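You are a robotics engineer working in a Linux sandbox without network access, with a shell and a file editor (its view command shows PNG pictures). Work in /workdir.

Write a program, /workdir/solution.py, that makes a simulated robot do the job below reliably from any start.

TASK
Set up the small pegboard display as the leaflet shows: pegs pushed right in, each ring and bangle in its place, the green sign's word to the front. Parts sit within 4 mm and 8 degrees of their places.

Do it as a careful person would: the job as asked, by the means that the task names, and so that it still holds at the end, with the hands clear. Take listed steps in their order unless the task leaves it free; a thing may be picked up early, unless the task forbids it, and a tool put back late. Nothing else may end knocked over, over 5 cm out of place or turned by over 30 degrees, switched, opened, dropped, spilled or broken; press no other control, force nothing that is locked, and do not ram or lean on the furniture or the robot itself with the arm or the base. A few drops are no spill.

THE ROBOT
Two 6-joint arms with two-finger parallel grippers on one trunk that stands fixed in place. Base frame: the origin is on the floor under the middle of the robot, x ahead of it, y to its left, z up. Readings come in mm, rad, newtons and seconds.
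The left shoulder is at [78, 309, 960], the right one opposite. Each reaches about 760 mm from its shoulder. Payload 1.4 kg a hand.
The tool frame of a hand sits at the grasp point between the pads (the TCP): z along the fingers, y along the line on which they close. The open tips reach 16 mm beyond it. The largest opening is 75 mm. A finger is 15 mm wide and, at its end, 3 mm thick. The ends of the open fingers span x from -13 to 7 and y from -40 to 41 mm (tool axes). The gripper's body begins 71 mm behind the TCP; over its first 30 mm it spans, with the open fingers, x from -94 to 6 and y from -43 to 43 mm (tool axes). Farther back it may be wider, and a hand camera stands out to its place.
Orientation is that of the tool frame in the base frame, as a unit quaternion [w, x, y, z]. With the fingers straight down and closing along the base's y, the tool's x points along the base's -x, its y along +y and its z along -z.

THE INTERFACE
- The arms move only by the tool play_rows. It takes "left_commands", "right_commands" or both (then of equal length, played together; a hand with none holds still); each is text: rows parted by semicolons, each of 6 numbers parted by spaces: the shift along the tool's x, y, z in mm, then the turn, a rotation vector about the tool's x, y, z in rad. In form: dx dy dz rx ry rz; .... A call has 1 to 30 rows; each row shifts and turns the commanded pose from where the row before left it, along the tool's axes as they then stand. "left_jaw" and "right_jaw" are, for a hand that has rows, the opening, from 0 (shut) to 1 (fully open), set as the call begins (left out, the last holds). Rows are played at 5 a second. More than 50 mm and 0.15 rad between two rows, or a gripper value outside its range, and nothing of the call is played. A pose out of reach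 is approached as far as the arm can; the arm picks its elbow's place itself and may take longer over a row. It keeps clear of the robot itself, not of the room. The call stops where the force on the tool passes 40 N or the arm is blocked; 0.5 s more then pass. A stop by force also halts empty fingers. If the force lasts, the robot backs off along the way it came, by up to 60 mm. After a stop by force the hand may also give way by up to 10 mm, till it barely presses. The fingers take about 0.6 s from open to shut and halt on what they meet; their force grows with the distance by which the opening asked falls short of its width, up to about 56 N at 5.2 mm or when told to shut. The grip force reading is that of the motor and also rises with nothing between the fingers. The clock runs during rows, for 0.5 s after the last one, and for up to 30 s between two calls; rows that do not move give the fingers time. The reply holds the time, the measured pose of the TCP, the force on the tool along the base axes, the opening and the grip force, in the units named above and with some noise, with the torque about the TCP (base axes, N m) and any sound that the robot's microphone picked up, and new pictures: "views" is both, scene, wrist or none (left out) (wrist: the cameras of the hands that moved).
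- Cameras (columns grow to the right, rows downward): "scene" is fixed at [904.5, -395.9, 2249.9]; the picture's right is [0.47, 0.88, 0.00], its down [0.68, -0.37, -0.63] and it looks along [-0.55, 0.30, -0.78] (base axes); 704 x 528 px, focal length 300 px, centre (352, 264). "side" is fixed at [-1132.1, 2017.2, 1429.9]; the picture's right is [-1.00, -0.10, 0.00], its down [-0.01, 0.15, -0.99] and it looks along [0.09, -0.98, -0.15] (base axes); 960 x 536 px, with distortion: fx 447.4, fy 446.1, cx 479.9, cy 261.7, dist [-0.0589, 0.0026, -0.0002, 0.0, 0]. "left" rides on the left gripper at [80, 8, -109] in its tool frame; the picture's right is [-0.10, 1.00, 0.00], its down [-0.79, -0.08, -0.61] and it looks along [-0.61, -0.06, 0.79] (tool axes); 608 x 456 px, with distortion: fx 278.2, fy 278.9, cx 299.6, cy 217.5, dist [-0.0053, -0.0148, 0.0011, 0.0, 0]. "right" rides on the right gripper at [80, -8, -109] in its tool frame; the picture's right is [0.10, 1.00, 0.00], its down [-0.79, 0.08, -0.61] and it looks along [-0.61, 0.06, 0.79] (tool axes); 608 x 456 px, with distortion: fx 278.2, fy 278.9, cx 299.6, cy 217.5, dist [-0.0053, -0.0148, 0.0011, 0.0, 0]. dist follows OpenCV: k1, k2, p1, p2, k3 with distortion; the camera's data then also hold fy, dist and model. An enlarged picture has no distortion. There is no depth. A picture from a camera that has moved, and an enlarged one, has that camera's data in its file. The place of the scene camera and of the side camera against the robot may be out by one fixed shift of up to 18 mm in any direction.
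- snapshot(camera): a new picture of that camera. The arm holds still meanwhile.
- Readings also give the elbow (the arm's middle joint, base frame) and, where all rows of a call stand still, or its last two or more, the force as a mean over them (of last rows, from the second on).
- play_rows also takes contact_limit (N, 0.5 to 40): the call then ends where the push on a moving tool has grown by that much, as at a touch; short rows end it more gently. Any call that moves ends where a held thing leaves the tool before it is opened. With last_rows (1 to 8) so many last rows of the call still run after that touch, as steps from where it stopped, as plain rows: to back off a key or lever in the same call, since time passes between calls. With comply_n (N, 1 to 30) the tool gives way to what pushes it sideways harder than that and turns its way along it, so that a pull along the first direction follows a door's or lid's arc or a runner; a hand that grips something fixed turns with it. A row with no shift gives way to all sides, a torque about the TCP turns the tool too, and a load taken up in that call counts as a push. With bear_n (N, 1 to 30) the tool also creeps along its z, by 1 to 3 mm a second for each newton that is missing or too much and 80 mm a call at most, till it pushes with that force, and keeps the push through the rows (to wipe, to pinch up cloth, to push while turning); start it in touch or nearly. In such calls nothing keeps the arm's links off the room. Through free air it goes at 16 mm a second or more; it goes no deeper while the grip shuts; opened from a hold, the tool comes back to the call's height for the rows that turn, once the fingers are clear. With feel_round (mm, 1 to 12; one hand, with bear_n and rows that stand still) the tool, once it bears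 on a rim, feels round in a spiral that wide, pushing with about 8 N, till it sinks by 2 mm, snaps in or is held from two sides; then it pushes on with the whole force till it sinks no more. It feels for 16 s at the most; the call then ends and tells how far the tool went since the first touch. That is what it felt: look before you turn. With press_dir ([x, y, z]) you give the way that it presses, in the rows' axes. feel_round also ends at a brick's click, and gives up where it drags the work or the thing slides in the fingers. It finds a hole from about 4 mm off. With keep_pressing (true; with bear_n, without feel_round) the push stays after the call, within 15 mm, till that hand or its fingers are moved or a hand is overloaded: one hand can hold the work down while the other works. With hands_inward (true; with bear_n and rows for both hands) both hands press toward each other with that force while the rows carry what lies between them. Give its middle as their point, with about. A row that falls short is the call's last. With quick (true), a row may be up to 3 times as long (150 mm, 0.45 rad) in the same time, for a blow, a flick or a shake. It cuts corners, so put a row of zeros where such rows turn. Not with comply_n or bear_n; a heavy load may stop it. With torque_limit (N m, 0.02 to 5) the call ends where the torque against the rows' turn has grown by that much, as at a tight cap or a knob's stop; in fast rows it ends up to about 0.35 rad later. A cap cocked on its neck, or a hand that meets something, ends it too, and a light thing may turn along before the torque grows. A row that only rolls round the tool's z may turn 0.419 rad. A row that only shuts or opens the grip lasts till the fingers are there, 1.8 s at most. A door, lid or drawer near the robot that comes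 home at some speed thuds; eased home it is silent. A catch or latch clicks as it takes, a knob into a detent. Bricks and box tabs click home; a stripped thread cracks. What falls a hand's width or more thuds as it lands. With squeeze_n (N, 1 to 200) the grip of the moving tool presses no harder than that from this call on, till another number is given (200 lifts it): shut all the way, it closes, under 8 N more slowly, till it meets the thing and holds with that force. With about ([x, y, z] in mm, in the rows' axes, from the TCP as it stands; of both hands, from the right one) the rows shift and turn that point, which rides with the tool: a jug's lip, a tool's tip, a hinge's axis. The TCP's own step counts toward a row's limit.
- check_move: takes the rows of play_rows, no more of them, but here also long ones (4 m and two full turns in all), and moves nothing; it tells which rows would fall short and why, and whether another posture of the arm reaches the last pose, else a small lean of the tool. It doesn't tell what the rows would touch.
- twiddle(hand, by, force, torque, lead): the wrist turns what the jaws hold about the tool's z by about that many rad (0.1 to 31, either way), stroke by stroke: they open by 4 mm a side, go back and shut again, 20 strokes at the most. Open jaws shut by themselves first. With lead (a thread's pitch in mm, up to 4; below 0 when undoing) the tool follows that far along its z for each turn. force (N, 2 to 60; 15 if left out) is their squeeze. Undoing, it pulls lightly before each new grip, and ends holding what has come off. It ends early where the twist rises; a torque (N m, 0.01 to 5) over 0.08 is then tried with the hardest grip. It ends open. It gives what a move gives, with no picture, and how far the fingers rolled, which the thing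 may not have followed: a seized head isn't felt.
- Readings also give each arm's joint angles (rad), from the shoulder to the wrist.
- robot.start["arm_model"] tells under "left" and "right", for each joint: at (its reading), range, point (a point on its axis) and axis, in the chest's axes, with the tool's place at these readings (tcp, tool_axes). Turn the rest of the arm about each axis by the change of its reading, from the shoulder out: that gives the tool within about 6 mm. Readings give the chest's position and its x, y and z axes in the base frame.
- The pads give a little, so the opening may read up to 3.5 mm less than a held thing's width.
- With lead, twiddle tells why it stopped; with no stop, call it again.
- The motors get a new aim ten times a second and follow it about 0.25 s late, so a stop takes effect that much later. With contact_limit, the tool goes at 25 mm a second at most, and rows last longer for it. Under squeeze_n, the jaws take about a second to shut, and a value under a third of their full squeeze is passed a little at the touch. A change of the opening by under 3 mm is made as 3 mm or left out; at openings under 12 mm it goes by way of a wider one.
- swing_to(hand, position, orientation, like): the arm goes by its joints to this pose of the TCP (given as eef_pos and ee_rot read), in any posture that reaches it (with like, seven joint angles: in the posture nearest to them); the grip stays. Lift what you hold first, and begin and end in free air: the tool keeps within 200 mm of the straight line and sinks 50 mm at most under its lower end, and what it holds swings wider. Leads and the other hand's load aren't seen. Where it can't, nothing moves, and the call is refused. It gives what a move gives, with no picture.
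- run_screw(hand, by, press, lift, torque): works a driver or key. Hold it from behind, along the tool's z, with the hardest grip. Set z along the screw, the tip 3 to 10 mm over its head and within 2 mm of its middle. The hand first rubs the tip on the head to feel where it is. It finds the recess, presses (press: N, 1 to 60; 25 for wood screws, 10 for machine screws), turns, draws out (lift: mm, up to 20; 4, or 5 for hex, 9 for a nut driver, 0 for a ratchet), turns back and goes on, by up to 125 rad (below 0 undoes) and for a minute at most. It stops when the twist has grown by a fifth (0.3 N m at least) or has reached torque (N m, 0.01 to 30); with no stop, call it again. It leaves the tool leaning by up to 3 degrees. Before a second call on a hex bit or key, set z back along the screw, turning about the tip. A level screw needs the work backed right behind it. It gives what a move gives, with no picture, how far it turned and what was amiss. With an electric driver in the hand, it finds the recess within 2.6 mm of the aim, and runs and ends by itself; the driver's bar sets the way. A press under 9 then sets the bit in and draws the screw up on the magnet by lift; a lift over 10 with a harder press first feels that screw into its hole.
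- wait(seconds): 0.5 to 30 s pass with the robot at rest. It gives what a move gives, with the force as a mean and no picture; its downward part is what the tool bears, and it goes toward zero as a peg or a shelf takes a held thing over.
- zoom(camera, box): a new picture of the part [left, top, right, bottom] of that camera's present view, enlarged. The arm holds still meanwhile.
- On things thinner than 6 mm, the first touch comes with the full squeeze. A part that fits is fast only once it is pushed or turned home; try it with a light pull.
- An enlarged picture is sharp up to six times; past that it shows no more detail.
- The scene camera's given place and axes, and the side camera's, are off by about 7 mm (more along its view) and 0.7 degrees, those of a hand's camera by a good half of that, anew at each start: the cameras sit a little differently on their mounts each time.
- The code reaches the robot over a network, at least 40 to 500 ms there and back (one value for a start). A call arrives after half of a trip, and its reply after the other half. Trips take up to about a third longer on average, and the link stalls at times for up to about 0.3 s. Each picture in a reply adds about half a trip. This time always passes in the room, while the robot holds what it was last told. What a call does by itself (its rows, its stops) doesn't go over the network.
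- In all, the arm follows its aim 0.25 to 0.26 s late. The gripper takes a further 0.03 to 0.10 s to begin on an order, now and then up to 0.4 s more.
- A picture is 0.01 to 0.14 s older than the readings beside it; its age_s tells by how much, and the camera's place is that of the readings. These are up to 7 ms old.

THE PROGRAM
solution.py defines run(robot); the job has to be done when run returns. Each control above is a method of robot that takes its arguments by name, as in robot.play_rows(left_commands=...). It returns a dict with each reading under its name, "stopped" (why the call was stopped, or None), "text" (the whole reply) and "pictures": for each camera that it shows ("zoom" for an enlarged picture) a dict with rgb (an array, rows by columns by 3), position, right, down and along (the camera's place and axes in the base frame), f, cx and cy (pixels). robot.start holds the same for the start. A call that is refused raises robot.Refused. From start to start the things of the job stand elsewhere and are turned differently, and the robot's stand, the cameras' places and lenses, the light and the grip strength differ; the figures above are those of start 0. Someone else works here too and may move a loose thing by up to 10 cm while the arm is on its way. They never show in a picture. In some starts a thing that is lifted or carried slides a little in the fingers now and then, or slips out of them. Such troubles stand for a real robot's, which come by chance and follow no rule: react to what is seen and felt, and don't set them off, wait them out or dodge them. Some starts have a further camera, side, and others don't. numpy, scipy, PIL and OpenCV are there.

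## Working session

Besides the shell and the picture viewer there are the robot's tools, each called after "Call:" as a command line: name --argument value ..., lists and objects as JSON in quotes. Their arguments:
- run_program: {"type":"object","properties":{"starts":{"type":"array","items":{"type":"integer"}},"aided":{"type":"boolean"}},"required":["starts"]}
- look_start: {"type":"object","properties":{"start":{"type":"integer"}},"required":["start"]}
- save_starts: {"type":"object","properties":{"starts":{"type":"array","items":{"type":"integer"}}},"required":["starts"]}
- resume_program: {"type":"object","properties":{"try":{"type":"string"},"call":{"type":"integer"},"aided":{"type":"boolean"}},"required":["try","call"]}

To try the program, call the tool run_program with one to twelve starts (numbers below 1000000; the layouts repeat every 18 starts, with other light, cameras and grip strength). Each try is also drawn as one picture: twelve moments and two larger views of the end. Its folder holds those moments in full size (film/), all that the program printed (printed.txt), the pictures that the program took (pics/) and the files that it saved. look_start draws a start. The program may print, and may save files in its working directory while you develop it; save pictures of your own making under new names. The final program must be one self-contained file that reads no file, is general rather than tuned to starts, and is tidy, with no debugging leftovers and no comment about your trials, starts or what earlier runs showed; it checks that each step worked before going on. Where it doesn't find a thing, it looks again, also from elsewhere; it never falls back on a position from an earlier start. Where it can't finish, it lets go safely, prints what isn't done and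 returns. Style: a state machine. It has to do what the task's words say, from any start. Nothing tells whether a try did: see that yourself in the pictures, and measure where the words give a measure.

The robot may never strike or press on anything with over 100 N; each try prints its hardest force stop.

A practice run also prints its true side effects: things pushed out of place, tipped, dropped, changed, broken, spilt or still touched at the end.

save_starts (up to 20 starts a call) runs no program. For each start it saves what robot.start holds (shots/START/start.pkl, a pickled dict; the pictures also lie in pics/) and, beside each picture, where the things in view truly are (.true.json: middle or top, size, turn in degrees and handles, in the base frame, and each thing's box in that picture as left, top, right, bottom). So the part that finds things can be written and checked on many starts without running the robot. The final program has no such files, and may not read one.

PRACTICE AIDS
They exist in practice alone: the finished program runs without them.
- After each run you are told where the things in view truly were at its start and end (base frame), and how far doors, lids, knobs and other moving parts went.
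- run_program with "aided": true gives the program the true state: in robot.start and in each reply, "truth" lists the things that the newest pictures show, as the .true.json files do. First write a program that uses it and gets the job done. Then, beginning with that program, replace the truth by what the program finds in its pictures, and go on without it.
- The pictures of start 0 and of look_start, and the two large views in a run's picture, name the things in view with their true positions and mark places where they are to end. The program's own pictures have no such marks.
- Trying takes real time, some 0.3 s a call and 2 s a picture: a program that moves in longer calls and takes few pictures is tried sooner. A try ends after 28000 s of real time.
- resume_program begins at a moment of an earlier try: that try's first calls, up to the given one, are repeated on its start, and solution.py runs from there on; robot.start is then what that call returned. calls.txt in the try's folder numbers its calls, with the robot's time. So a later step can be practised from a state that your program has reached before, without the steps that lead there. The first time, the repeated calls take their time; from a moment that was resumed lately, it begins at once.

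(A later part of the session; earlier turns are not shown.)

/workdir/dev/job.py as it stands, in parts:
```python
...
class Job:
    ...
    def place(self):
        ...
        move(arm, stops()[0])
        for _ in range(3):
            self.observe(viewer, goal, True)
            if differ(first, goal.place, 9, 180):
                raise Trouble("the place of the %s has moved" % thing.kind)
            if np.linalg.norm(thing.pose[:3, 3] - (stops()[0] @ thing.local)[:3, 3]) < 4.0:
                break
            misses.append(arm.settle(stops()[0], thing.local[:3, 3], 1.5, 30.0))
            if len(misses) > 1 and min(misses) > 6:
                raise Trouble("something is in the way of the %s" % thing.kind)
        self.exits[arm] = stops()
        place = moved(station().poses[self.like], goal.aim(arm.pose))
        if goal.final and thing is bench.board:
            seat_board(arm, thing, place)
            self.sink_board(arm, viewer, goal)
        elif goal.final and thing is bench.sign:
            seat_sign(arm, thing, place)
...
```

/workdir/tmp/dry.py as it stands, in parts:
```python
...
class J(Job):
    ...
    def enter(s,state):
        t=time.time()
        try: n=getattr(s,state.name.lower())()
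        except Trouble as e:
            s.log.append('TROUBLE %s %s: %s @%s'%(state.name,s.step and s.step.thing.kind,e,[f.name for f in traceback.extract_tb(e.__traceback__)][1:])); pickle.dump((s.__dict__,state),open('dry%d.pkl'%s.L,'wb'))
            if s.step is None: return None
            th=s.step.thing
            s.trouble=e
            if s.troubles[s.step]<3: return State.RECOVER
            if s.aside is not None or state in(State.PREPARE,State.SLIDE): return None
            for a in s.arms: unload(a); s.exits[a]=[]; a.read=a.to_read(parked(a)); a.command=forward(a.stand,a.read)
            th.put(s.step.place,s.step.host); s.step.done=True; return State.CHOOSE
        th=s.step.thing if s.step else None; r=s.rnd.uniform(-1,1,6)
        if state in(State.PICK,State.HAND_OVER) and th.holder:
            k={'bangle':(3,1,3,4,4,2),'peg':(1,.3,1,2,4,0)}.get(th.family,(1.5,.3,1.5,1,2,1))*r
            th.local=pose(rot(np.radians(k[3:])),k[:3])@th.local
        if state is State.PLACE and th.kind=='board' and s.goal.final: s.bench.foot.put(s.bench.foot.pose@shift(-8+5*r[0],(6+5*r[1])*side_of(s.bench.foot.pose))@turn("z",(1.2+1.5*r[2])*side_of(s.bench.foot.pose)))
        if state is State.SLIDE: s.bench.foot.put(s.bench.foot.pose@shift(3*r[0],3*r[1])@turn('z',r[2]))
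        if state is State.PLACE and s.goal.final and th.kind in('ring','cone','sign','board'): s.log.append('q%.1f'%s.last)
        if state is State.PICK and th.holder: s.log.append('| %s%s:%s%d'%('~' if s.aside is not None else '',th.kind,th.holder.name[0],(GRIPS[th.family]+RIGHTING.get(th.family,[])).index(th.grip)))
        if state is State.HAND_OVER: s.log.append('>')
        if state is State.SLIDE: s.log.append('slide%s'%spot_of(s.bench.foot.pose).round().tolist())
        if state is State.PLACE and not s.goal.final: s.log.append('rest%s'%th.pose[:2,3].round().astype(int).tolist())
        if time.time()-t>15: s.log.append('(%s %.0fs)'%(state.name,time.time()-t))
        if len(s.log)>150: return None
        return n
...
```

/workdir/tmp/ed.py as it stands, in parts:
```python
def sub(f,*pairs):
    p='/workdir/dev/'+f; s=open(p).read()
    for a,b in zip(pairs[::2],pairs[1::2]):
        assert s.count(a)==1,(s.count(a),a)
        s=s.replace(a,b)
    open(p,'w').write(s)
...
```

```bash
cd /workdir; awk -F'[][]' '$2>=278 && $2<=345' runs/072_start139/log.txt | cut -c1-150 | head -30; awk -F'[][]' '$2>=934 && $2<=990' runs/080_start174/log.txt | cut -c1-150 | head -40
```

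```text
[278] CARRY board 823s
[280] PLACE board 825s
[286]   sight foot  FAILED sup 0.35/0.39 n 288 d [-10.1  15.4   0.1] [-0.1  0.  -1.4] err [15.3  9.9 -0.5]
[286]   sight foot   sup 0.94/0.94 n 273 d [-24.9   5.1   0. ] [-0.2  0.1 -1.3] err [ 0.3 -0.1 -0.5]
[286]   sight board held  sup 0.94/0.99 n 363 d [-2.5 -0.   3.2] [ 0.  -2.2  0.1] err [ 0.6 -0.1 -0.3]
[289]   sight foot   sup 0.99/0.99 n 210 d [ 0.1  0.1 -0.1] [ 0. -0. -0.] err [ 0.4 -0.1 -0.6]
[289]   sight board held  sup 0.96/0.98 n 423 d [-1.7 -0.7  0.1] [ 0.  -0.2  0.1] err [ 0.4 -0.8  0.2]
[294]   settle 7.68 in 5
[296]   sight foot   sup 0.98/0.99 n 211 d [-0.3  0.1  0.1] [ 0. -0.  0.] err [ 0.2  0.  -0.6]
[296]   sight board held  sup 0.88/0.98 n 463 d [ 0.7  0.6 -0.6] [-0.  0. -0.] err [-0.2 -0.7 -0.4]
[300]   settle 7.41 in 4
[302]   sight foot   sup 1.00/1.00 n 210 d [0.2 0.1 0.1] [ 0. -0. -0.] err [ 0.3  0.1 -0.5]
[302]   sight board held  sup 0.87/0.97 n 461 d [ 0.1 -0.1  0.1] [0.1 0.  0. ] err [ 0.3  0.2 -0.2]
[307]   settle 0.68 in 5
[316]   settle 0.81 in 8
[330]   sight foot   sup 0.99/0.99 n 159 d [-0.5  1.6 -0.5] [0.2 0.1 0.2] err [-0.   0.3 -0.5]
[330]   sight board held  sup 0.95/0.99 n 481 d [ 1.1  0.4 -0.2] [-0.1  0.7 -0.1] err [ 0.   0.5 -0.4]
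[334] CHECK board 914s
[336]   sight foot   sup 0.99/0.99 n 158 d [ 0.2  0.1 -0.3] [ 0. -0.  0.] err [ 0.2  0.4 -0.8]
[336]   sight board   sup 0.84/0.99 n 478 d [-1.1  0.1  0.8] [ 0.  -0.2 -0.1] err [ 0.1 -0.1  0.5]
[336]   misfit 0.5 mm 0.2 deg [-0.4  -0.21 -0.  ]
[336] CHOOSE board 916s
[336] PICK peg 916s
[336]   TROUBLE no hand can take the peg ['pick']
[336] RECOVER peg 920s
[336] SEARCH peg 920s
[934]   sight cone held  sup 0.97/0.97 n 33 d [0.4 0.6 1.9] [-0. -0. -0.] err [ 0.1 -2.9  3.6]
[934] PLACE cone 1520s
[937]   sight board   sup 1.00/1.00 n 56 d [1.4 2.4 1.4] [-0.3  0.1  0.5] err [ 1.9 -0.7 -0.1]
[937]   sight shelf   sup 0.98/0.95 n 197 d [-0.2 -0.1 -0.2] [-1.1  0.4 -0.4] err [ 1.1 -0.9 -0.6]
[937]   sight cone held  sup 0.62/0.62 n 32 d [-2.   0.  -0.5] [-0.   8.1 -0. ] err [ 0.2 -2.2  2.7]
[940]   sight board   sup 0.95/0.97 n 75 d [-0.2 -0.  -0.2] [ 0.1 -0.1 -0.1] err [ 1.8 -0.8 -0.3]
[940]   sight shelf   sup 0.92/0.95 n 114 d [ 0.  -0.6 -0.5] [ 0.7 -0.6  0.2] err [ 1.1 -1.3 -1.3]
[940]   sight cone held  sup 0.82/0.82 n 28 d [ 3.3 -0.3  3. ] [  0.2 -15.6   0.1] err [3.  1.9 2.4]
[944]   settle 8.03 in 4
[946]   sight board   sup 0.97/0.97 n 76 d [-0.4 -1.3 -0.1] [ 0.   0.  -0.1] err [ 1.4 -2.  -0.4]
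[946]   sight shelf   sup 0.98/0.97 n 112 d [ 0.1 -0.1 -0.4] [ 0.1  0.1 -0. ] err [ 0.8 -2.5 -1.7]
[946]   sight cone held  sup 0.81/0.81 n 26 d [ 0.3 -0.2  0.3] [-0.  -0.9 -0. ] err [2.7 0.6 2.4]
[949]   settle 0.27 in 2
[959]   settle 0.60 in 10
[962]   settle 2.57 in 3
[968] CHECK cone 1555s
[971]   sight board   sup 0.95/0.98 n 118 d [0.1 2.1 0.1] [-0.3  0.2  0.2] err [ 1.5  0.  -0.3]
[971]   sight shelf   sup 0.90/0.87 n 196 d [1.2 0.4 0.5] [ 0.6 -0.7 -0.2] err [ 1.9  0.5 -1. ]
[971]   sight cone   sup 0.99/0.99 n 81 d [0.6 0.  0.9] [-0.2 -0.5 -0. ] err [1.8 0.6 0.3]
[971]   misfit 1.0 mm 0.0 deg [ 1. -0.  0.]
[971] CHOOSE cone 1559s
[971] PICK cone 1559s
[976]   sight cone   sup 1.00/0.96 n 114 d [-0.7  0.4 -0.2] [ 0. -0. -0.] err [1.  1.1 0.2]
[979]   sight cone   sup 0.94/0.93 n 104 d [ 0.7 -0.7 -0.4] [-0.3  0.2  0. ] err [ 1.7  0.4 -0.1]
[981]   settle 0.73 in 1
[982]   grip right 26.9
[984]   by right 7
[984] CARRY cone 1579s
[986]   sight cone held  sup 0.97/0.97 n 70 d [-0.3  0.2 -0.2] [ 0.3 -0.3 -0.3] err [1.6 0.4 0.2]
[986] PLACE cone 1590s
[989]   sight cone held  sup 0.99/0.99 n 71 d [ 0.1 -0.  -0. ] [ 0.  -0.1 -0. ] err [ 0.6 -0.4  0.3]
```

```bash
cd /workdir/tmp; cat > e1.py <<'EOF'
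from ed import *
sub('job.py','if len(misses) > 1 and min(misses) > 6:','if len(misses) > 1 and min(misses) > 6 and not goal.final:')
EOF
python e1.py; sed -i "s/'bangle':(3,1,3,4,4,2)/'bangle':(2,.6,2,2.5,2.5,1)/" dry.py; export OMP_NUM_THREADS=1 OPENBLAS_NUM_THREADS=1; (python dry.py 10 28 46 > d1.txt &  python dry.py 64 82 12 > d2.txt; wait); cat d1.txt d2.txt
```

```text
L10 ~orange:r8[398,-152] ~teal:r8[384,72] ~pink:r9[538,-68] ~pink:l4[608,380] 
   TROUBLE PICK purple: no hand can take the purple @['pick'] 
   TROUBLE PICK purple: no hand can take the purple @['pick'] 
   TROUBLE PICK purple: no hand can take the purple @['pick'] 
   TROUBLE PICK purple: no hand can take the purple @['pick'] [69, 24] 57s 204MB
L28 ~teal:r8[384,72] ~pink:r3[538,-54] ~pink:l4[608,380] 
   TROUBLE PICK purple: no hand can take the purple @['pick'] 
   TROUBLE PICK purple: no hand can take the purple @['pick'] 
   TROUBLE PICK purple: no hand can take the purple @['pick'] 
   TROUBLE PICK purple: no hand can take the purple @['pick'] [52, 18] 42s 204MB
L46 ~orange:r8[398,-152] ~teal:r8[384,72] ~pink:r9[538,-68] ~pink:l4[608,380] 
   TROUBLE PICK purple: no hand can take the purple @['pick'] 
   TROUBLE PICK purple: no hand can take the purple @['pick'] 
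   TROUBLE PICK purple: no hand can take the purple @['pick'] 
   TROUBLE PICK purple: no hand can take the purple @['pick'] [69, 24] 55s 210MB
L64 ~orange:r8[398,-152] ~teal:r8[384,72] ~pink:r9[538,-68] ~pink:l4[398,-236] ~pink:l4[608,380] 
   TROUBLE PICK purple: no hand can take the purple @['pick'] 
   TROUBLE PICK purple: no hand can take the purple @['pick'] 
   TROUBLE PICK purple: no hand can take the purple @['pick'] 
   TROUBLE PICK purple: no hand can take the purple @['pick'] [86, 30] 65s 205MB
L82 ~orange:r8[398,-152] ~teal:r8[384,72] ~pink:r9[538,-68] ~pink:l9[594,366] ~purple:r8[384,-264] ~purple:l11[678,310] ~cone:r15[593,-348] ~ring:r7[370,2] ~ring:r10[440,114] slide[662,-88,-151] slide[660,-87,-77] slide[516,-224,-44] board:l6 [220, 66] 114s 245MB
L12 (PREPARE 18s) ~sign:l3[412,-180] ~cone:r6[370,212] ~cone:r6[524,-194] slide[571,105,168] slide[572,104,78] slide[536,89,36] board:l2 q1.4 [154, 35] 80s 250MBTraceback (most recent call last):
  File "/workdir/dev/core.py", line 504, in synchronise
    reply = self.robot.swing_to(hand=self.name, position=self.command[:3, 3].tolist(), orientation=[w, x, y, z],
            ^^^^^^^^^^^^^^^^^^^
AttributeError: 'NoneType' object has no attribute 'swing_to'

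During handling of the above exception, another exception occurred:

Traceback (most recent call last):
  File "/workdir/tmp/dry.py", line 65, in <module>
    try: j.run(State.PREPARE)
         ~~~~~^^^^^^^^^^^^^^^
  File "/workdir/dev/job.py", line 132, in run
    state = self.enter(state)
  File "/workdir/tmp/dry.py", line 39, in enter
    try: n=getattr(s,state.name.lower())()
           ~~~~~~~~~~~~~~~~~~~~~~~~~~~~~^^
  File "/workdir/dev/job.py", line 474, in hand_over
    self.travel(giver, posture)
    ~~~~~~~~~~~^^^^^^^^^^^^^^^^
  File "/workdir/dev/job.py", line 167, in travel
    arm.go(goal, self.bench.solids(), 20.0, upright=held.local[:3, 2])
    ~~~~~~^^^^^^^^^^^^^^^^^^^^^^^^^^^^^^^^^^^^^^^^^^^^^^^^^^^^^^^^^^^^
  File "/workdir/dev/core.py", line 556, in go
    self.synchronise()
    ~~~~~~~~~~~~~~~~^^
  File "/workdir/dev/core.py", line 506, in synchronise
    except self.robot.Refused:
           ^^^^^^^^^^^^^^^^^^
AttributeError: 'NoneType' object has no attribute 'Refused'
Traceback (most recent call last):
  File "/workdir/dev/core.py", line 504, in synchronise
    reply = self.robot.swing_to(hand=self.name, position=self.command[:3, 3].tolist(), orientation=[w, x, y, z],
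            ^^^^^^^^^^^^^^^^^^^
AttributeError: 'NoneType' object has no attribute 'swing_to'

During handling of the above exception, another exception occurred:

Traceback (most recent call last):
  File "/workdir/tmp/dry.py", line 65, in <module>
    try: j.run(State.PREPARE)
         ~~~~~^^^^^^^^^^^^^^^
  File "/workdir/dev/job.py", line 132, in run
    state = self.enter(state)
  File "/workdir/tmp/dry.py", line 39, in enter
    try: n=getattr(s,state.name.lower())()
           ~~~~~~~~~~~~~~~~~~~~~~~~~~~~~^^
  File "/workdir/dev/job.py", line 429, in pick
    if not self.approach(arm, thing, grip, lambda: source(bench, thing)[0], like):
           ~~~~~~~~~~~~~^^^^^^^^^^^^^^^^^^^^^^^^^^^^^^^^^^^^^^^^^^^^^^^^^^^^^^^^^
  File "/workdir/dev/job.py", line 217, in approach
    self.travel(arm, stops[hover])
    ~~~~~~~~~~~^^^^^^^^^^^^^^^^^^^
  File "/workdir/dev/job.py", line 165, in travel
    self.park(arm.other)
    ~~~~~~~~~^^^^^^^^^^^
  File "/workdir/dev/job.py", line 158, in park
    arm.go(parked(arm), self.bench.solids())
    ~~~~~~^^^^^^^^^^^^^^^^^^^^^^^^^^^^^^^^^^
  File "/workdir/dev/core.py", line 556, in go
    self.synchronise()
    ~~~~~~~~~~~~~~~~^^
  File "/workdir/dev/core.py", line 506, in synchronise
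    except self.robot.Refused:
           ^^^^^^^^^^^^^^^^^^
AttributeError: 'NoneType' object has no attribute 'Refused'
```

```bash
cd /workdir; ls; ls dev tmp | head -120; wc -l dev/*.py; cp -r dev tmp/dev_080e
```

```text
dev
pics
runs
shots
solution.py
start0
tmp
dev:
__pycache__
act.py
cal.py
core.py
dbg.py
find.py
job.py
plan.py
rec.py
see.py
tmplook.py
tmpsurvey.py
tmpx.py

tmp:
__pycache__
a.png
a.txt
al0.pkl
al1.pkl
al10.pkl
al11.pkl
al12.pkl
al13.pkl
al14.pkl
al15.pkl
al16.pkl
al17.pkl
al2.pkl
al3.pkl
al4.pkl
al5.pkl
al6.pkl
al7.pkl
al8.pkl
al9.pkl
ax.py
b.txt
b1.py
b2.py
b3.py
b5.py
b6.py
b7.py
bench.py
bf.py
build.py
built.py
c1.py
c1.txt
c2.py
c2.txt
c3.py
c3.txt
c4.py
c4.txt
c5.py
c6.py
cal1.py
cal2.py
chk.py
cl.py
cmds.pkl
col.pkl
col.py
col2.py
d0.txt
d1.txt
d2.txt
design.py
det1.py
det2.py
dev_070
dev_076
dev_078
dev_079
dev_bak_0529
dg.py
diag1.py
diag2.py
diag3.py
diag4.py
diag5.py
diag_free.pkl
diag_tracks.pkl
draw.py
dry.py
dry10.pkl
dry11.pkl
dry12.pkl
dry13.pkl
dry14.pkl
dry16.pkl
dry17.pkl
dry2.pkl
dry28.pkl
dry3.pkl
dry4.pkl
dry46.pkl
dry64.pkl
dry8.pkl
dry9.pkl
dryA.txt
dryB.txt
dryC.txt
dryt.py
e1.py
e2.py
e3.py
ed.py
el.py
exp_board.py
exp_insert.py
exp_peg.py
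f.py
ff.py
fin.py
fin2.py
fk.py
   376 dev/act.py
   223 dev/cal.py
   624 dev/core.py
   127 dev/dbg.py
   193 dev/find.py
   783 dev/job.py
   771 dev/plan.py
    25 dev/rec.py
   257 dev/see.py
    39 dev/tmplook.py
    17 dev/tmpsurvey.py
    38 dev/tmpx.py
  3473 total
```

```bash
cd /workdir; cat dev/plan.py
```

```text
from find import *
from collections import Counter
#BEGIN


# ---------------------------------------------------------------- the things on the bench

SEAT = shift(8.25, 0, 106.5)
PEG_HOLES = [(3, 0), (3, 2), (2, 4), (0, 0), (0, 2), (0, 4)]
BANGLE_HOLES = {"orange": (0, 0), "teal": (0, 2), "pink": (0, 4), "purple": (2, 4)}
LYING = turn("y", 90)
SHELF_PLACE = shift(-35.5, 45, -44)
RECESSES = [shift(0, y, 28.5) for y in (36, -36)]
RING_PLACE = shift(z=10.0)
SIGN_PLACE = shift(z=125.8)


def peg_place(hole):
    return pose(p=HOLES[hole]) @ shift(x=-30.5) @ LYING


def bangle_place(colour):
    return pose(p=HOLES[BANGLE_HOLES[colour]]) @ shift(-35.5, 0, -25) @ LYING


class Thing:
    """A part of the kit. It rides on its carrier, which is an arm or another thing, or lies on the bench."""

    def __init__(self, kind, T):
        self.kind, self.carrier, self.local = kind, None, T
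        self.shape, self.colour = KINDS[kind][:2]
        self.family = "bangle" if self.shape is BANGLE else kind
        self.grip, self.seen, self.failures = None, 0, 0
        # The grips that it has been held by, the places that it has lain at, and the tool poses that have missed it.
        self.tried, self.visited, self.missed = Counter(), [], []

    @property
    def pose(self):
        return self.local if self.carrier is None else self.carrier.pose @ self.local

    @property
    def holder(self):
        return self.carrier if isinstance(self.carrier, Arm) else None

    @property
    def toppled(self):
        return self.kind != "peg" and self.carrier is None and self.pose[2, 2] < 0.7

    @property
    def righting(self):
        """Whether the thing has fallen over, or is held as it was taken up after that."""
        return self.toppled or (self.holder is not None and self.grip in RIGHTING.get(self.family, ()))

    def put(self, T, carrier=None):
        self.carrier, self.local = carrier, T if carrier is None else inv(carrier.pose) @ T

    def held_by(self):
        """The grip as it has been measured."""
        return Grip(inv(self.local), self.grip.opening, self.grip.width, places=self.grip.places)

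    def solids(self, T=None):
        T = self.pose if T is None else T
        slices = {"peg": [(0, 7.2, 39), (-35, 9, 4)], "cone": [(-14, 14, 10), (5, 11.6, 9), (19, 6.5, 5)]}
        if self.kind in slices:
            return [Can(T @ shift(z=z), (r, r, h)) for z, r, h in slices[self.kind]]
        return [(Can if isinstance(self.shape, Turned) else Box)(T, self.shape.half)]

    def screens(self):
        """Solids that follow the thing's outline closely."""
        if self.kind == "cone":
            return [Can(self.pose @ shift(z=z), (r, r, 8)) for z, r in ((-16, 13.5), (0, 8.7), (16, 5.5))]
        if self.kind == "peg":
            return self.solids()
        if isinstance(self.shape, Turned):
            return [Can(self.pose, self.shape.half).bored(self.shape.bore)]
        return [Box(self.pose, self.shape.half - 1)]

    def balls(self, T=None):
        T = self.pose if T is None else T
        return Box(T, self.shape.half).balls(max(self.shape.half.min(), self.shape.half.max() / 7, 9.0))

    def likes(self, step=15):
        """Turns that leave the thing as it is."""
        if isinstance(self.shape, Turned):
            return np.array([turn("z", a) for a in range(0, 360, step)])
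        return np.array([FLAT, turn("z", 180)] if self.kind in ("board", "shelf") else [FLAT])


class Clutter:
    """Unknown things beside the mat: a flat-topped mound, steep-sided or sloping, over a mask of the bench."""
    ORIGIN = np.array([100.0, -700.0])
    GRID = ground(100, 1100, -700, 700, 4.0, TABLE)

    def __init__(self, mask, height, slope):
        inside, outside = (cv2.distanceTransform(np.uint8(m), cv2.DIST_L2, 5) * 4 for m in (mask, ~mask))
        self.away, self.top, self.slope = np.minimum(outside, 1e3) - inside, TABLE + height, np.radians(slope)
        self.low, self.high = np.array([0, -2e3, 0]), np.array([2e3, 2e3, self.top])

    def distance(self, points):
        cell = np.clip(((points[..., :2] - self.ORIGIN) / 4).round().astype(int), 0, np.array(self.away.shape) - 1)
        side = self.away[cell[..., 0], cell[..., 1]] * np.sin(self.slope) + (points[..., 2] - TABLE) * np.cos(self.slope)
        return np.maximum(side, points[..., 2] - self.top)


class Bench:
    """What is known of the work place. The things are listed in the order in which they are mounted."""

    def __init__(self, things, views):
        self.things = things
        self.foot, self.board, self.shelf, self.sign = (self.all(k)[0] for k in ("foot", "board", "shelf", "sign"))
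        self.put_in_order()
        self.racked = B = self.board.pose
        self.rack = Box(moved(turn("z", yaw_of(B)), [*apply(B, [0, 0, -100])[:2], TABLE + 20]), (44, 63, 21))
        self.cradle = self.cradle_under([peg.pose for peg in self.all("peg")])
        mat = votes(matted, Clutter.GRID, views, self.screens()) > 0.3
        for solid in self.solids(clutter=False):
            mat |= solid.distance(Clutter.GRID + 8 * UP) < (22 if solid.half.max() > 60 else 12)
        rest = cv2.morphologyEx(np.uint8(~mat), cv2.MORPH_OPEN, np.ones((4, 4), np.uint8))
        patches = cv2.connectedComponents(cv2.erode(1 - rest, np.ones((3, 3), np.uint8)), connectivity=4)[1]
        bench = patches == patches[tuple(np.int32((self.foot.pose[:2, 3] - Clutter.ORIGIN) / 4))]
        rest = cv2.dilate(np.uint8(bench), np.ones((3, 3), np.uint8)) == 0
        behind = Clutter.GRID[..., 0] > self.foot.pose[0, 3] + 70
        self.clutter = [Clutter(rest, 28, 90), Clutter(rest & behind, 230, 65)]

    def put_in_order(self):
        """The pegs nearest the display go first, before the upper ones hang over them."""
        pegs = sorted(self.all("peg"), key=lambda peg: -peg.pose[:2, 3] @ (1, 0.35))
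        cones, rings = (sorted(self.all(kind), key=lambda thing: -thing.pose[1, 3]) for kind in ("cone", "ring"))
        self.things = [self.foot, self.board, *pegs, self.shelf, *cones, *rings, *self.all("bangle"), self.sign]

    @staticmethod
    def cradle_under(pegs):
        axis = unit(np.median([T[:3, 2] for T in pegs], 0) * [1, 1, 0])
        frame = turn("z", np.degrees(np.arctan2(axis[1], axis[0])))
        places = apply(inv(frame), [T[:3, 3] for T in pegs])
        middle = [np.median(places[:, 0]) - 4, (places[:, 1].min() + places[:, 1].max()) / 2, TABLE + 8]
        return Box(frame @ pose(p=middle), (22, max(np.ptp(places[:, 1]) / 2 + 24, 115), 8))

    def all(self, family):
        return [t for t in self.things if t.family == family]

    def riders(self, thing):
        """The thing with all that rides on it."""
        return [thing] + [r for t in self.things if t.carrier is thing for r in self.riders(t)]

    def solids(self, *without, clutter=True):
        """All obstacles but for some things, their riders and what the hands hold."""
        skip = [r for t in list(without) + [t for t in self.things if t.holder] for r in self.riders(t)]
        found = [s for t in self.things if t not in skip for s in t.solids()]
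        return found + [self.rack, self.cradle] + (self.clutter if clutter else [])

    def screens(self, *without, size=60):
        """The robot's platform and the things from some size on, which may hide something from a camera."""
        return [PLATFORM] + [s for t in self.things if t not in without and t.shape.half.max() > size for s in t.screens()]


# ---------------------------------------------------------------- ways to hold the things

FINGER = np.array([(6, -71), (6, 16), (-7, 16), (-21, -10), (-40, -34), (-63, -52)], float)


def section(pitch, depth):
    """Of a leaning finger: the height over the TCP and the extent of its cut at a depth above its lowest point."""
    x, _, z = apply(hand(0, pitch), np.insert(FINGER, 1, 0, axis=1)).T
    low = int(np.argmin(z))
    back = np.interp(z[low] + depth, z[low::-1], x[low::-1])
    front = np.interp(z[low] + depth, z[low:], x[low:])
    return z[low] + depth, max(back, x[low] - 16), front


class Grip:
    """A pose of the tool in a thing's frame, the opening to come with, the width to expect, and a cost.

    The cant is the turn (degrees) about the tool's x that the pads give to the thing as they shut."""

    def __init__(self, T, opening, width, cost=0.0, picks=True, places=True, squeeze=200, cant=0.0):
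        self.pose, self.opening, self.width, self.cost = T, opening, width, cost
        self.picks, self.places, self.squeeze, self.cant = picks, places, squeeze, turn("x", cant)

    def shut(self):
        return Grip(self.pose @ inv(self.cant), self.opening, self.width, self.cost)


def pinch(point, heading, pitch, depth):
    """The tool pose whose pads are centred on a point and reach by the depth below it."""
    height, back, front = section(pitch, depth)
    return pose(p=point) @ turn("z", heading) @ shift(-(back + front) / 2, 0, -height) @ hand(0, pitch)


def shoving(heading, pitch, roll):
    """The tool pose, in a cone's frame, with the tips of the shut fingers in front of its base and just over the shelf."""
    tips = apply(hand(0, pitch, roll), [(x, y, 16) for x in (-7, 6) for y in (-3, 3)])
    return turn("z", heading) @ shift(-19 - tips[:, 0].max(), -tips[:, 1].mean(), -17.8 - tips[:, 2].min()) @ hand(0, pitch, roll)


def slot_depth(pitch):
    """How deep a leaning finger goes into the foot's slot before it comes near the walls."""
    return max(d for d in np.arange(3, 10, 0.25) if np.ptp(section(pitch, d)[1:]) < 15.2)


GRIPS = {
    "foot": [Grip(pinch((8.25, y, 17), h, p, slot_depth(p)), 34, 19.3, 0.6 + abs(p - 30) / 60)
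             for y in (-140.3, 140.3) for h in (0, 180) for p in (0, 15, 30, 45, 52)]
    + [Grip(pinch((x, y, 11), h, p, 9), width + 12, width, abs(y) / 200 + abs(p - 30) / 60)
       for x, width in ((-31.8, 61.4), (40.1, 44.8)) for y in (0, -50, 50, -95, 95) for h in (-90, 90) for p in (15, 30, 45)],
    "board": [Grip(shift(0, y * side, 103.5) @ hand(-90 * side, p), 50, 18, (y / 35) ** 2 + abs(p - 45) / 40, side > 0)
              for side in (1, -1)
              for y, p in [(y, p) for y in (0, 12, 24, 36) for p in (30, 40, 48, 55)] + [(24, 62), (36, 62), (46, 69)]],
    "sign": [Grip(pinch((0, y * np.sign(h), 10), h, p, 12), 48, 31.5, abs(y) / 60 + abs(p - 35) / 50)
             for y in (0, -22, -44) for h in (-90, 90) for p in (0, 20, 35, 45, 52)]
    + [Grip(pinch((0, y, 22 - depth), h, p, depth), 40, 31.5, 4 - depth / 5, places=False)
       for y in (0, -56, 56) for h in (-90, 90) for p in (10, 40) for depth in (2.2, 4.5)],
    "shelf": [Grip(pinch((0, y, 1), -90, p, 6.5), 64, 50, abs(y) / 100 + abs(p - 20) / 60, places=False)
              for y in (0, -45, 45) for p in (-15, 0, 20, 40)]
    + [Grip(pinch((0, y, 4), -90, p, 4), 57, 50, 3.0, places=False) for y in (0, -62, 62) for p in (0, 30)]
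    + [Grip(shift(-8, 0, 0) @ hand(h, 90, r) @ shift(z=-8), 34, 17, abs(h) / 50, picks=False)
       for h in (0, -15, 15, -30, 30, -45, 45) for r in (-90, 90)]
    + [Grip(shift(-4, 63, 0) @ hand(h, 90, r) @ shift(z=-10), 34, 17, 1.0, picks=False)
       for h in (-75, -55, -35) for r in (-90, 90)],
    "peg": [Grip(inv(LYING) @ pinch((31.5, 0, 0), h, p, 7), 22, 9.8, abs(p) / 25 + h / 60, places=False)
            for h, p in [(0, p) for p in (-20, -10, 0, 10, 20, 30, 40)] + [(180, 10), (180, 35)]]
    + [Grip(shift(z=-34.5) @ turn("y", a) @ shift(z=-8), 30, 18, abs(a + 22) / 50, picks=False) for a in (-10, -21, -32, -43, -54)],
    "cone": [Grip(pinch((0, 0, -14.5), 0, p, 4.5), 40, 28, abs(abs(p) - 36) / 100) for p in (-41, -39, -36, -30, -20, 15, 30, 44)]
    + [Grip(pinch((0, 0, z + 3), 0, p, 3), 34, 21 - 0.54 * z, 1.5 + z / 8, places=False, squeeze=20)
       for z, p in ((-6, 44), (-6, 50), (0, 40), (0, 47), (0, 54), (6, 44), (6, 51), (6, 58), (10, 61))],
    "ring": [Grip(pinch((0, 0, 0), 0, p, 3.2), 33, 22.7, (p + 38) / 50) for p in (-38, -36, -33, -30)]
    + [Grip(pinch((0, 0, 0), 0, p, 3.2), 36, 22.7, abs(p - 22) / 40 + max(p - 30, 0) / 10, places=False)
       for p in (-12, 0, 12, 22, 30, 37, 45)],
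    "bangle": [Grip(pinch((0, y, 0), 0, p, 5), 22, 6, abs(p - 15) / 50, cant=np.sign(y) * (3.3 + p / 8))
               for y in (-34, 34) for p in (-15, 0, 15, 30, 42, 49)],
}
# The finger tips just in front of a peg's head.
PRESSING = [Grip(shift(z=-14) @ g.pose, g.opening, 0, g.cost) for g in GRIPS["peg"] if g.places]
SHOVING = [Grip(shoving(h, p, r), 0, 0, abs(h) / 30 + abs(p - 50) / 30 + 1.5 * (r == 0))
           for h in (0, -15, 15, -30, 30) for p in (38, 50, 62, 74) for r in (0, -90, 90)]
# For things that have fallen over.
RIGHTING = {
    "sign": [Grip(turn("y", a) @ pinch((0, y, 6), h, p, 10), width + 16, width, abs(p - 20) / 50, places=False)
             for a, width in ((90, 44.6), (180, 31.5), (270, 44.6)) for y in (-50, 50) for h in (-90, 90) for p in (0, 20, 40)],
    "shelf": [Grip(turn("y", 180) @ g.pose, g.opening, g.width, g.cost, places=False) if g.picks else g for g in GRIPS["shelf"]],
    "cone": [Grip(shift(z=-16) @ hand(0, p) @ shift(z=-10), 40, 27.5, places=False) for p in (-69, -63, -57, 64, 70, 76)],
    "ring": [Grip(hand(0, p) @ shift(z=-12), 36, 22.7, places=False) for p in (-80, -70, 70, 80, 90)],
}
# Round things that are being righted are let go leaning on their rims, by these angles, and then fall upright.
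LEANS = {"cone": (-24, -18, 18, 24), "ring": (-48, -38, 38, 48)}
ABOVE = [(0, 0, 24), (0, 0, 58)]
BACK = [(30, 0, 0), (48, 0, 22)]


class Station:
    """Where a thing lies or is to go: its poses, and the shifts by which it leaves them, the nearest first.

    The empty hand leaves by the hovers: each goes back along the fingers, toward the robot, and up.
    A thing that is put in aslant also passes through a tilt. Fine work needs some bend (rad) of the elbow."""

    def __init__(self, poses, way, hovers=ABOVE, costs=0.0, tilt=None, bend=0.0):
        self.poses, self.way, self.hovers, self.bend = np.reshape(poses, (-1, 4, 4)), np.array(way, float), hovers, bend
        self.costs, self.tilts = costs + np.zeros(len(self.poses)), [] if tilt is None else [tilt]
        self.on_bench = self.poses[0, 2, 3] < TABLE + 50

    def stops(self, tool):
        """All poses through which a tool passes, its pose at the station first."""
        return np.array([tool, *self.backed(tool)] + [T @ tool for T in [pose(p=d) for d in self.way] + self.tilts])

    def backed(self, tool):
        """Tool poses drawn back from the thing."""
        poses = np.array([tool] * len(self.hovers))
        for T, (back, near, up) in zip(poses, self.hovers):
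            T[..., :3, 3] += [-near, 0, up] - back * T[..., :3, 2]
        return poses


def lying(thing, T=None):
    """The station from which a thing is picked up."""
    T = thing.pose if T is None else T
    if thing.kind == "peg":
        place = np.maximum(T[:3, 3], [-np.inf, -np.inf, TABLE + 9.5])
        return Station(moved(turn("z", np.degrees(np.arctan2(T[1, 2], T[0, 2]))) @ LYING, place), [20 * UP, 55 * UP])
< truncated lines 279-487 >
...urn np.min(picks, (0, 1)), np.min(whole, (0, 1))

    def by_rest(self, keep_out=None):
        """The transfer to a free place on the bench; each place has the cost of going on from there.

        A place from which it cannot go on, or at which it cannot stay, may still bring it nearer to a good one.
        Places at which it has been before give way to others."""
        thing, foot = self.thing, self.bench.foot.pose
        spots = free_spots(thing, self.solids + self.later + (keep_out or []), foot)
        if not spots:
            raise Trouble("there is no free place for the %s" % thing.kind)

        def distances(poses, places):
            return np.linalg.norm(np.array(poses)[:, None, :3, 3] - np.reshape(places, (-1, 3)), axis=2)

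        def staleness(poses):
            return 3.0 * np.sum(distances(poses, thing.visited) < 35, 1)

        def detour(poses, costs):
            return 7 + staleness(poses) + np.min(costs + distances(poses, np.array(spots)[:, :3, 3]) / 60, 1)

        def transfer(poses, costs):
            stations = [resting(thing, T) for T in poses]
            rests = Station([s.poses for s in stations], stations[0].way, costs=np.repeat(costs, len(stations[0].poses)))
            return Transfer(self.bench, self.arms, thing, rests, ease=self.ease, final=False)

        picks, costs = self.going_on(spots, self.later)
        costs = np.minimum(costs + staleness(spots), picks + detour(spots, np.minimum(costs + staleness(spots), 25)))
        if keep_out:
            passing = free_spots(thing, self.solids, foot)
            picks, relays = transfer(spots, costs).going_on(passing, self.solids)
            spots, costs = spots + passing, np.r_[costs, np.minimum(relays + 4 + staleness(passing), picks + 9 + detour(passing, costs))]
        return transfer(spots, costs)

    def least_cost(self):
        """The cost of mounting the thing from the best of all free places on the bench."""
        spots = free_spots(self.thing, self.later, self.bench.foot.pose)
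        return self.going_on(spots, self.later)[1].min() if spots else np.inf

    def can_take(self):
        start, grips = source(self.bench, self.thing)
        return any(np.isfinite(rate(arm, grips, start, self.solids, self.ease).min()) for arm in self.arms)

    def pick(self):
        """The best first grip: cost, arm, grip and the number of the thing's pose."""
        (start, grips), best = source(self.bench, self.thing), (np.inf, None, None, None)
        tools = start.poses[None] @ np.array([g.pose for g in grips])[:, None]
        misses = sum(np.all(np.abs(tools - T)[..., :3, :] < [0.45, 0.45, 0.45, 20], (-1, -2)) for T in self.thing.missed)
        for arm in self.arms:
            picks = rate(arm, grips, start, self.solids, self.ease) + 4 * misses
            spent = picks.min(1) + self.wear(arm, grips)
            if np.isinf(spent.min()) or any(t.holder is arm for t in self.bench.things):
                continue
            costs = spent + self.onward(arm, grips, spent)
            k = int(np.argmin(costs))
            if costs[k] < best[0]:
                best = (costs[k], arm, grips[k], int(picks[k].argmin()))
        return best


def free_spots(thing, solids, foot):
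    """Poses on the free mat, spread over the part of the bench that the arms reach."""
    way, height = (LYING, 9.0) if thing.kind == "peg" else (FLAT, KINDS[thing.kind][2][0][1])
    yaws = {"sign": (90, 65, 115, 0, 180), "shelf": (90, 45, 135, 0), "peg": (0,)}.get(thing.kind, (0,))
    grid = ground(230, 720, -460, 480, 14.0, TABLE + height).reshape(-1, 3)
    spots = []
    for yaw in yaws:
        balls = thing.balls(turn("z", yaw) @ way)
        free = least_distance(grid[:, None] + balls[:, :3], balls[:, 3], solids)
        ahead = Box(foot @ shift(x=-160), (110, 130, 100)).distance(grid) < 0
        cost = np.where(free > 9, 40 / np.maximum(free, 1) + ahead + np.linalg.norm(grid - thing.pose[:3, 3], axis=1) / 500, np.inf)
        spacing = min(41, np.sqrt(1.3 * np.isfinite(cost).sum() * len(yaws)) + 1)
        for _ in range(100 // len(yaws)):
            k = int(np.argmin(cost))
            if np.isinf(cost[k]):
                break
            spots.append(moved(turn("z", yaw) @ way, grid[k]))
            cost[np.linalg.norm(grid - grid[k], axis=1) < spacing] = np.inf
    return sorted(spots, key=lambda T: T[1, 3])


# ---------------------------------------------------------------- where the foot has to stand

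RIM = np.array([(x, y, 0) for x in np.linspace(-62.5, 62.5, 9) for y in np.linspace(-150, 150, 21)
                if abs(x) > 62 or abs(y) > 149])
# The cost of moving a thing aside, and the cost of taking it up from which on it counts as shut in.
BOTHER, SHUT_IN = {"sign": 2.5, "shelf": 2.0, "peg": 5.0}, 3.5


def spot_of(T):
    return np.array([T[0, 3], T[1, 3], yaw_of(T)])


def standing(spots):
    """Poses of the foot at spots (x, y, yaw in degrees)."""
    x, y, a = np.moveaxis(np.asarray(spots, float), -1, 0)
    c, s, o = np.cos(np.radians(a)), np.sin(np.radians(a)), 0 * a
    return np.stack([c, -s, o, x, s, c, o, y, o, o, o + 1, o + TABLE + 17, o, o, o, o + 1], -1).reshape(a.shape + (4, 4))


def spot_gap(a, b):
    return np.r_[b[:2] - a[:2], (b[2] - a[2] + 180) % 360 - 180]


def sweep(a, b):
    """Spots on the straight way from a to b, both included."""
    way = spot_gap(a, b)
    return a + np.linspace(0, way, int(max(np.linalg.norm(way[:2]) / 8, abs(way[2]) / 3)) + 2)


def drifted(F):
    """Where the foot may get to while the board is worked into its slot."""
    return F @ shift(-11, 8 * side_of(F)) @ turn("z", 1.5 * side_of(F))


def display(bench, F):
    """The things in the leaflet's order, each with its place when the foot stands at F."""
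    B = F @ SEAT
    return ([(bench.board, B)] + [(peg, B @ peg_place(hole)) for peg, hole in zip(bench.all("peg"), PEG_HOLES)]
            + [(bench.shelf, B @ SHELF_PLACE)]
            + [(cone, B @ SHELF_PLACE @ T) for cone, T in zip(bench.all("cone"), RECESSES)]
            + [(ring, B @ SHELF_PLACE @ T @ RING_PLACE) for ring, T in zip(bench.all("ring"), RECESSES)]
            + [(t, B @ bangle_place(t.kind)) for t in bench.all("bangle")] + [(bench.sign, B @ SIGN_PLACE)])


def board_grips(bench, arm):
    """The grips by which an arm has the board, or can lift it from its rack, or else can take it over."""
    if bench.board.holder is arm:
        return [bench.board.held_by()]
    costs = rate(arm, GRIPS["board"], lying(bench.board), []).min(1)
    lifting = [g for g, cost in zip(GRIPS["board"], costs) if g.picks and np.isfinite(cost)]
    return lifting if lifting and not bench.board.holder else [g for g in GRIPS["board"] if not g.picks]


def later(bench, feet, thing, gone=()):
    """The solids that will be there when a thing's turn comes, for some poses that the foot may then have."""
    earlier = bench.things[:bench.things.index(thing)]
    mounted = [(t, T) for F in feet for t, T in [(bench.foot, F)] + display(bench, F) if t in earlier]
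    return [s for t, T in mounted for s in t.solids(T)] + bench.solids(thing, *earlier, *gone)


def taking(bench, arms, F, thing, gone=()):
    """Cost of taking a thing up when its turn comes, if the board is put into the foot at F."""
    solids = later(bench, [F, drifted(F)], thing, gone)
    return min(rate(arm, source(bench, thing)[1], lying(thing), solids).min() for arm in arms)


def awkwardness(bench, arms, F, gone=()):
    """Cost of building the display with the foot at F: for the parts that are hard to mount and those it shuts in."""
    total, loose = 0.0, bench.things[2:]
    hard = [bench.board, bench.shelf, *bench.all("cone"), *bench.all("ring"), bench.all("bangle")[-1], bench.sign]
    for thing in hard[::-1]:
        grips, users, feet = [g.shut() for g in GRIPS[thing.family] if g.places], arms, [F, drifted(F)]
        if thing is bench.board:
            users, feet = [arm for arm in arms if arm.sign == side_of(F)], [F]
            grips = board_grips(bench, users[0])
        costs = []
        for S in feet:
            station, solids = destination(thing, dict(display(bench, S))[thing], S @ SEAT), later(bench, [S], thing, loose)
            costs.append(min(rate(arm, grips, station, solids).min() for arm in users))
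        cost = min(max(costs), 8 if thing.kind == "ring" else np.inf)
        total += cost * {"board": 1.0, "sign": 1.0, "ring": 0.25}.get(thing.kind, 0.6)
        if np.isinf(total):
            return total
    for thing in loose:
        if thing not in gone and Box(F, FOOT.half).distance(thing.pose[:3, 3]) < 130:
            total += BOTHER.get(thing.kind, 1.2) * np.clip((taking(bench, arms, F, thing, gone) - 1.5) / (SHUT_IN - 1.5), 0, 1)
    return total


def reach_costs(bench, lead, spots):
    """For many spots of the foot: how near sign, board, cone and shelf are to the limits of the arms' reach."""
    total, F = np.zeros(len(spots)), standing(spots[0])
    for thing, T, grips, users in (
            (bench.sign, SIGN_PLACE, GRIPS["sign"], [lead]), (bench.board, FLAT, board_grips(bench, lead), [lead]),
            (bench.all("cone")[0], SHELF_PLACE @ RECESSES[lead.sign > 0], GRIPS["cone"][:2], [lead]),
            (bench.shelf, SHELF_PLACE, GRIPS["shelf"], [lead, lead.other])):
        station, left = destination(thing, F @ SEAT @ T, F @ SEAT), np.isfinite(total)
        grips = [g for g in grips if g.places]
        tools = station.poses[None] @ np.array([g.pose for g in grips])[:, None]
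        stops = (standing(spots[left]) @ inv(F))[:, None, None, None] @ station.stops(tools)[[0, 1, -2, -1]]
        costs = []
        for arm in users:
            q = arm.solve(stops)
            room = slack(q - arm.offset).min(1) - 0.04
            cost = 0.12 / np.abs(room) + stretch(q[:, 0]) + station.costs + np.array([[g.cost] for g in grips])
            costs.append(np.where(room > 0, cost, np.inf).min((1, 2), initial=np.inf))
        total[left] += np.min(costs, 0)
    return total


def in_the_way(bench, gaps, margin, gone=()):
    """Cost of clearing each of many ways of the foot, and which ways each thing blocks.

    gaps tells the distances of the ways from a list of solids."""
    fixed = gaps([bench.rack, bench.cradle] + bench.clutter[:1] + bench.board.solids())
    cost = np.where(fixed > margin - 4, 6 / np.maximum(fixed, 1), np.inf)
    blockers = {}
    for thing in bench.things[2:]:
        if thing not in gone:
            gap = gaps(thing.solids())
            blockers[thing] = gap < margin
            cost += np.where(gap < margin, BOTHER.get(thing.kind, 1.2), 0.3 * (gap < 20))
    return cost, blockers


def rim_gaps(ways):
    """Gives the least distances from some solids that the foot has on each of some ways of spots."""
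    T = standing(ways)
    points = (RIM @ np.swapaxes(T[..., :3, :3], -1, -2) + T[..., None, :3, 3] - 11 * UP).reshape(len(ways), -1, 3)
    return lambda solids: least_distance(points, np.zeros(points.shape[1]), solids)


def slide_gaps(start, goals):
    return rim_gaps(start + (goals - start)[:, None] * np.linspace(0.15, 1, 7)[:, None])


def turning_place(bench, here):
    """The best spot for turning the foot round, and the things that are in the way of that."""
    spots = np.array([(x, y, here[2]) for x in np.arange(500, 680, 6.0) for y in here[1] + np.arange(-150, 151, 10.0)])
    middles, slides = standing(spots)[:, None, :3, 3] - 11 * UP, slide_gaps(here, spots)

    def gaps(solids):
        return np.minimum(slides(solids), np.min([s.distance(middles)[:, 0] for s in solids], 0) - np.hypot(62.5, 150))

    cost, blockers = in_the_way(bench, gaps, 12)
    cost += np.linalg.norm(spots[:, :2] - here[:2], axis=1) / 150 + np.abs(spots[:, 0] - 560) / 60
    k = int(np.argmin(cost))
    if np.isinf(cost[k]):
        raise Trouble("there is no room to turn the foot round")
    return spots[k], [t for t in blockers if blockers[t][k]]


def foot_plan(bench, lead, reluctance):
    """The spots through which to slide the foot so that an arm can take the lead in building the display.

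    There are none if sliding gains less than the reluctance; where no place will do, the result is None."""
    arms, start = [lead, lead.other], spot_of(bench.foot.pose)
    corners, gone = [], []
    if abs(start[2]) > 75:
        centre, gone = turning_place(bench, start)
        start = np.r_[centre[:2], 24.0 * lead.sign]
        corners = [centre, start]
    goals = np.array([(x, y, a * lead.sign) for x in np.arange(476, 680, 8.0) for y in start[1] + np.arange(-135, 136, 15.0)
                      for a in np.arange(-4, 45, 4.0) if side_of(turn("z", a * lead.sign)) == lead.sign])
    reach = np.concatenate([reach_costs(bench, lead, part) for part in np.array_split(goals, 20)])
    if np.isinf(reach).all():
        return None
    goals, reach = goals[np.isfinite(reach)], reach[np.isfinite(reach)]
    cost, blockers = in_the_way(bench, slide_gaps(start, goals), 10, gone)
    cost += np.linalg.norm((goals - start) / [150, 150, 60], axis=1)
    best, promise = (np.inf if corners else awkwardness(bench, arms, bench.foot.pose) - reluctance, []), cost + reach
    for _ in range(45):
        if np.isinf(promise.min(initial=np.inf)):
            break
        k = int(np.argmin(promise))
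        moved_off = gone + [t for t in blockers if blockers[t][k]]
        total = cost[k] + awkwardness(bench, arms, standing(goals[k]), moved_off)
        best = min(best, (total, corners + [goals[k]]), key=lambda b: b[0])
        # The next trials go elsewhere, the more so the worse this one is.
        nearness = np.exp(-np.sum(((goals - goals[k]) / [14, 28, 6]) ** 2, 1))
        promise += nearness * (0.3 + (min(total - best[0], 3) if np.isfinite(total) else 3))
        promise[k] = np.inf
    return best[1] if np.isfinite(best[0]) else None


def stroke(bench, arms, way):
    """The arm and grip that slide the foot farthest along a way of spots, and how many of the spots that takes."""
    solids, grips, feet = bench.solids(bench.foot), GRIPS["foot"], standing(way)
    best = (np.inf, None, None, 0)
    for arm in [a for a in arms if not any(t.holder is a for t in bench.things)]:
        starts = rate(arm, grips, Station(feet[0], [0 * UP]), solids)[:, 0]
        for grip, cost in zip(grips, starts):
            if np.isinf(cost):
                continue
            tools = feet @ grip.pose
            q = arm.solve(np.array([tools, shift(z=26) @ tools, shift(z=58) @ tools]))
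            room = arm.room(q).min(0)
            good = (room > 0.04) & (arm.clearance(q, solids, grip.opening).min(0) > 4)
            good[1:] &= np.abs(np.diff(q[0], axis=0)).max(1) < 0.25
            n = int(np.argmin(np.r_[good, False]))
            if n > 1:
                cost += 0.08 / room[:n].min() + (2 + 5 * (1 - n / len(way))) * (n < len(way))
                best = min(best, (cost, arm, grip, n), key=lambda b: b[0])
    return best[1:]
```

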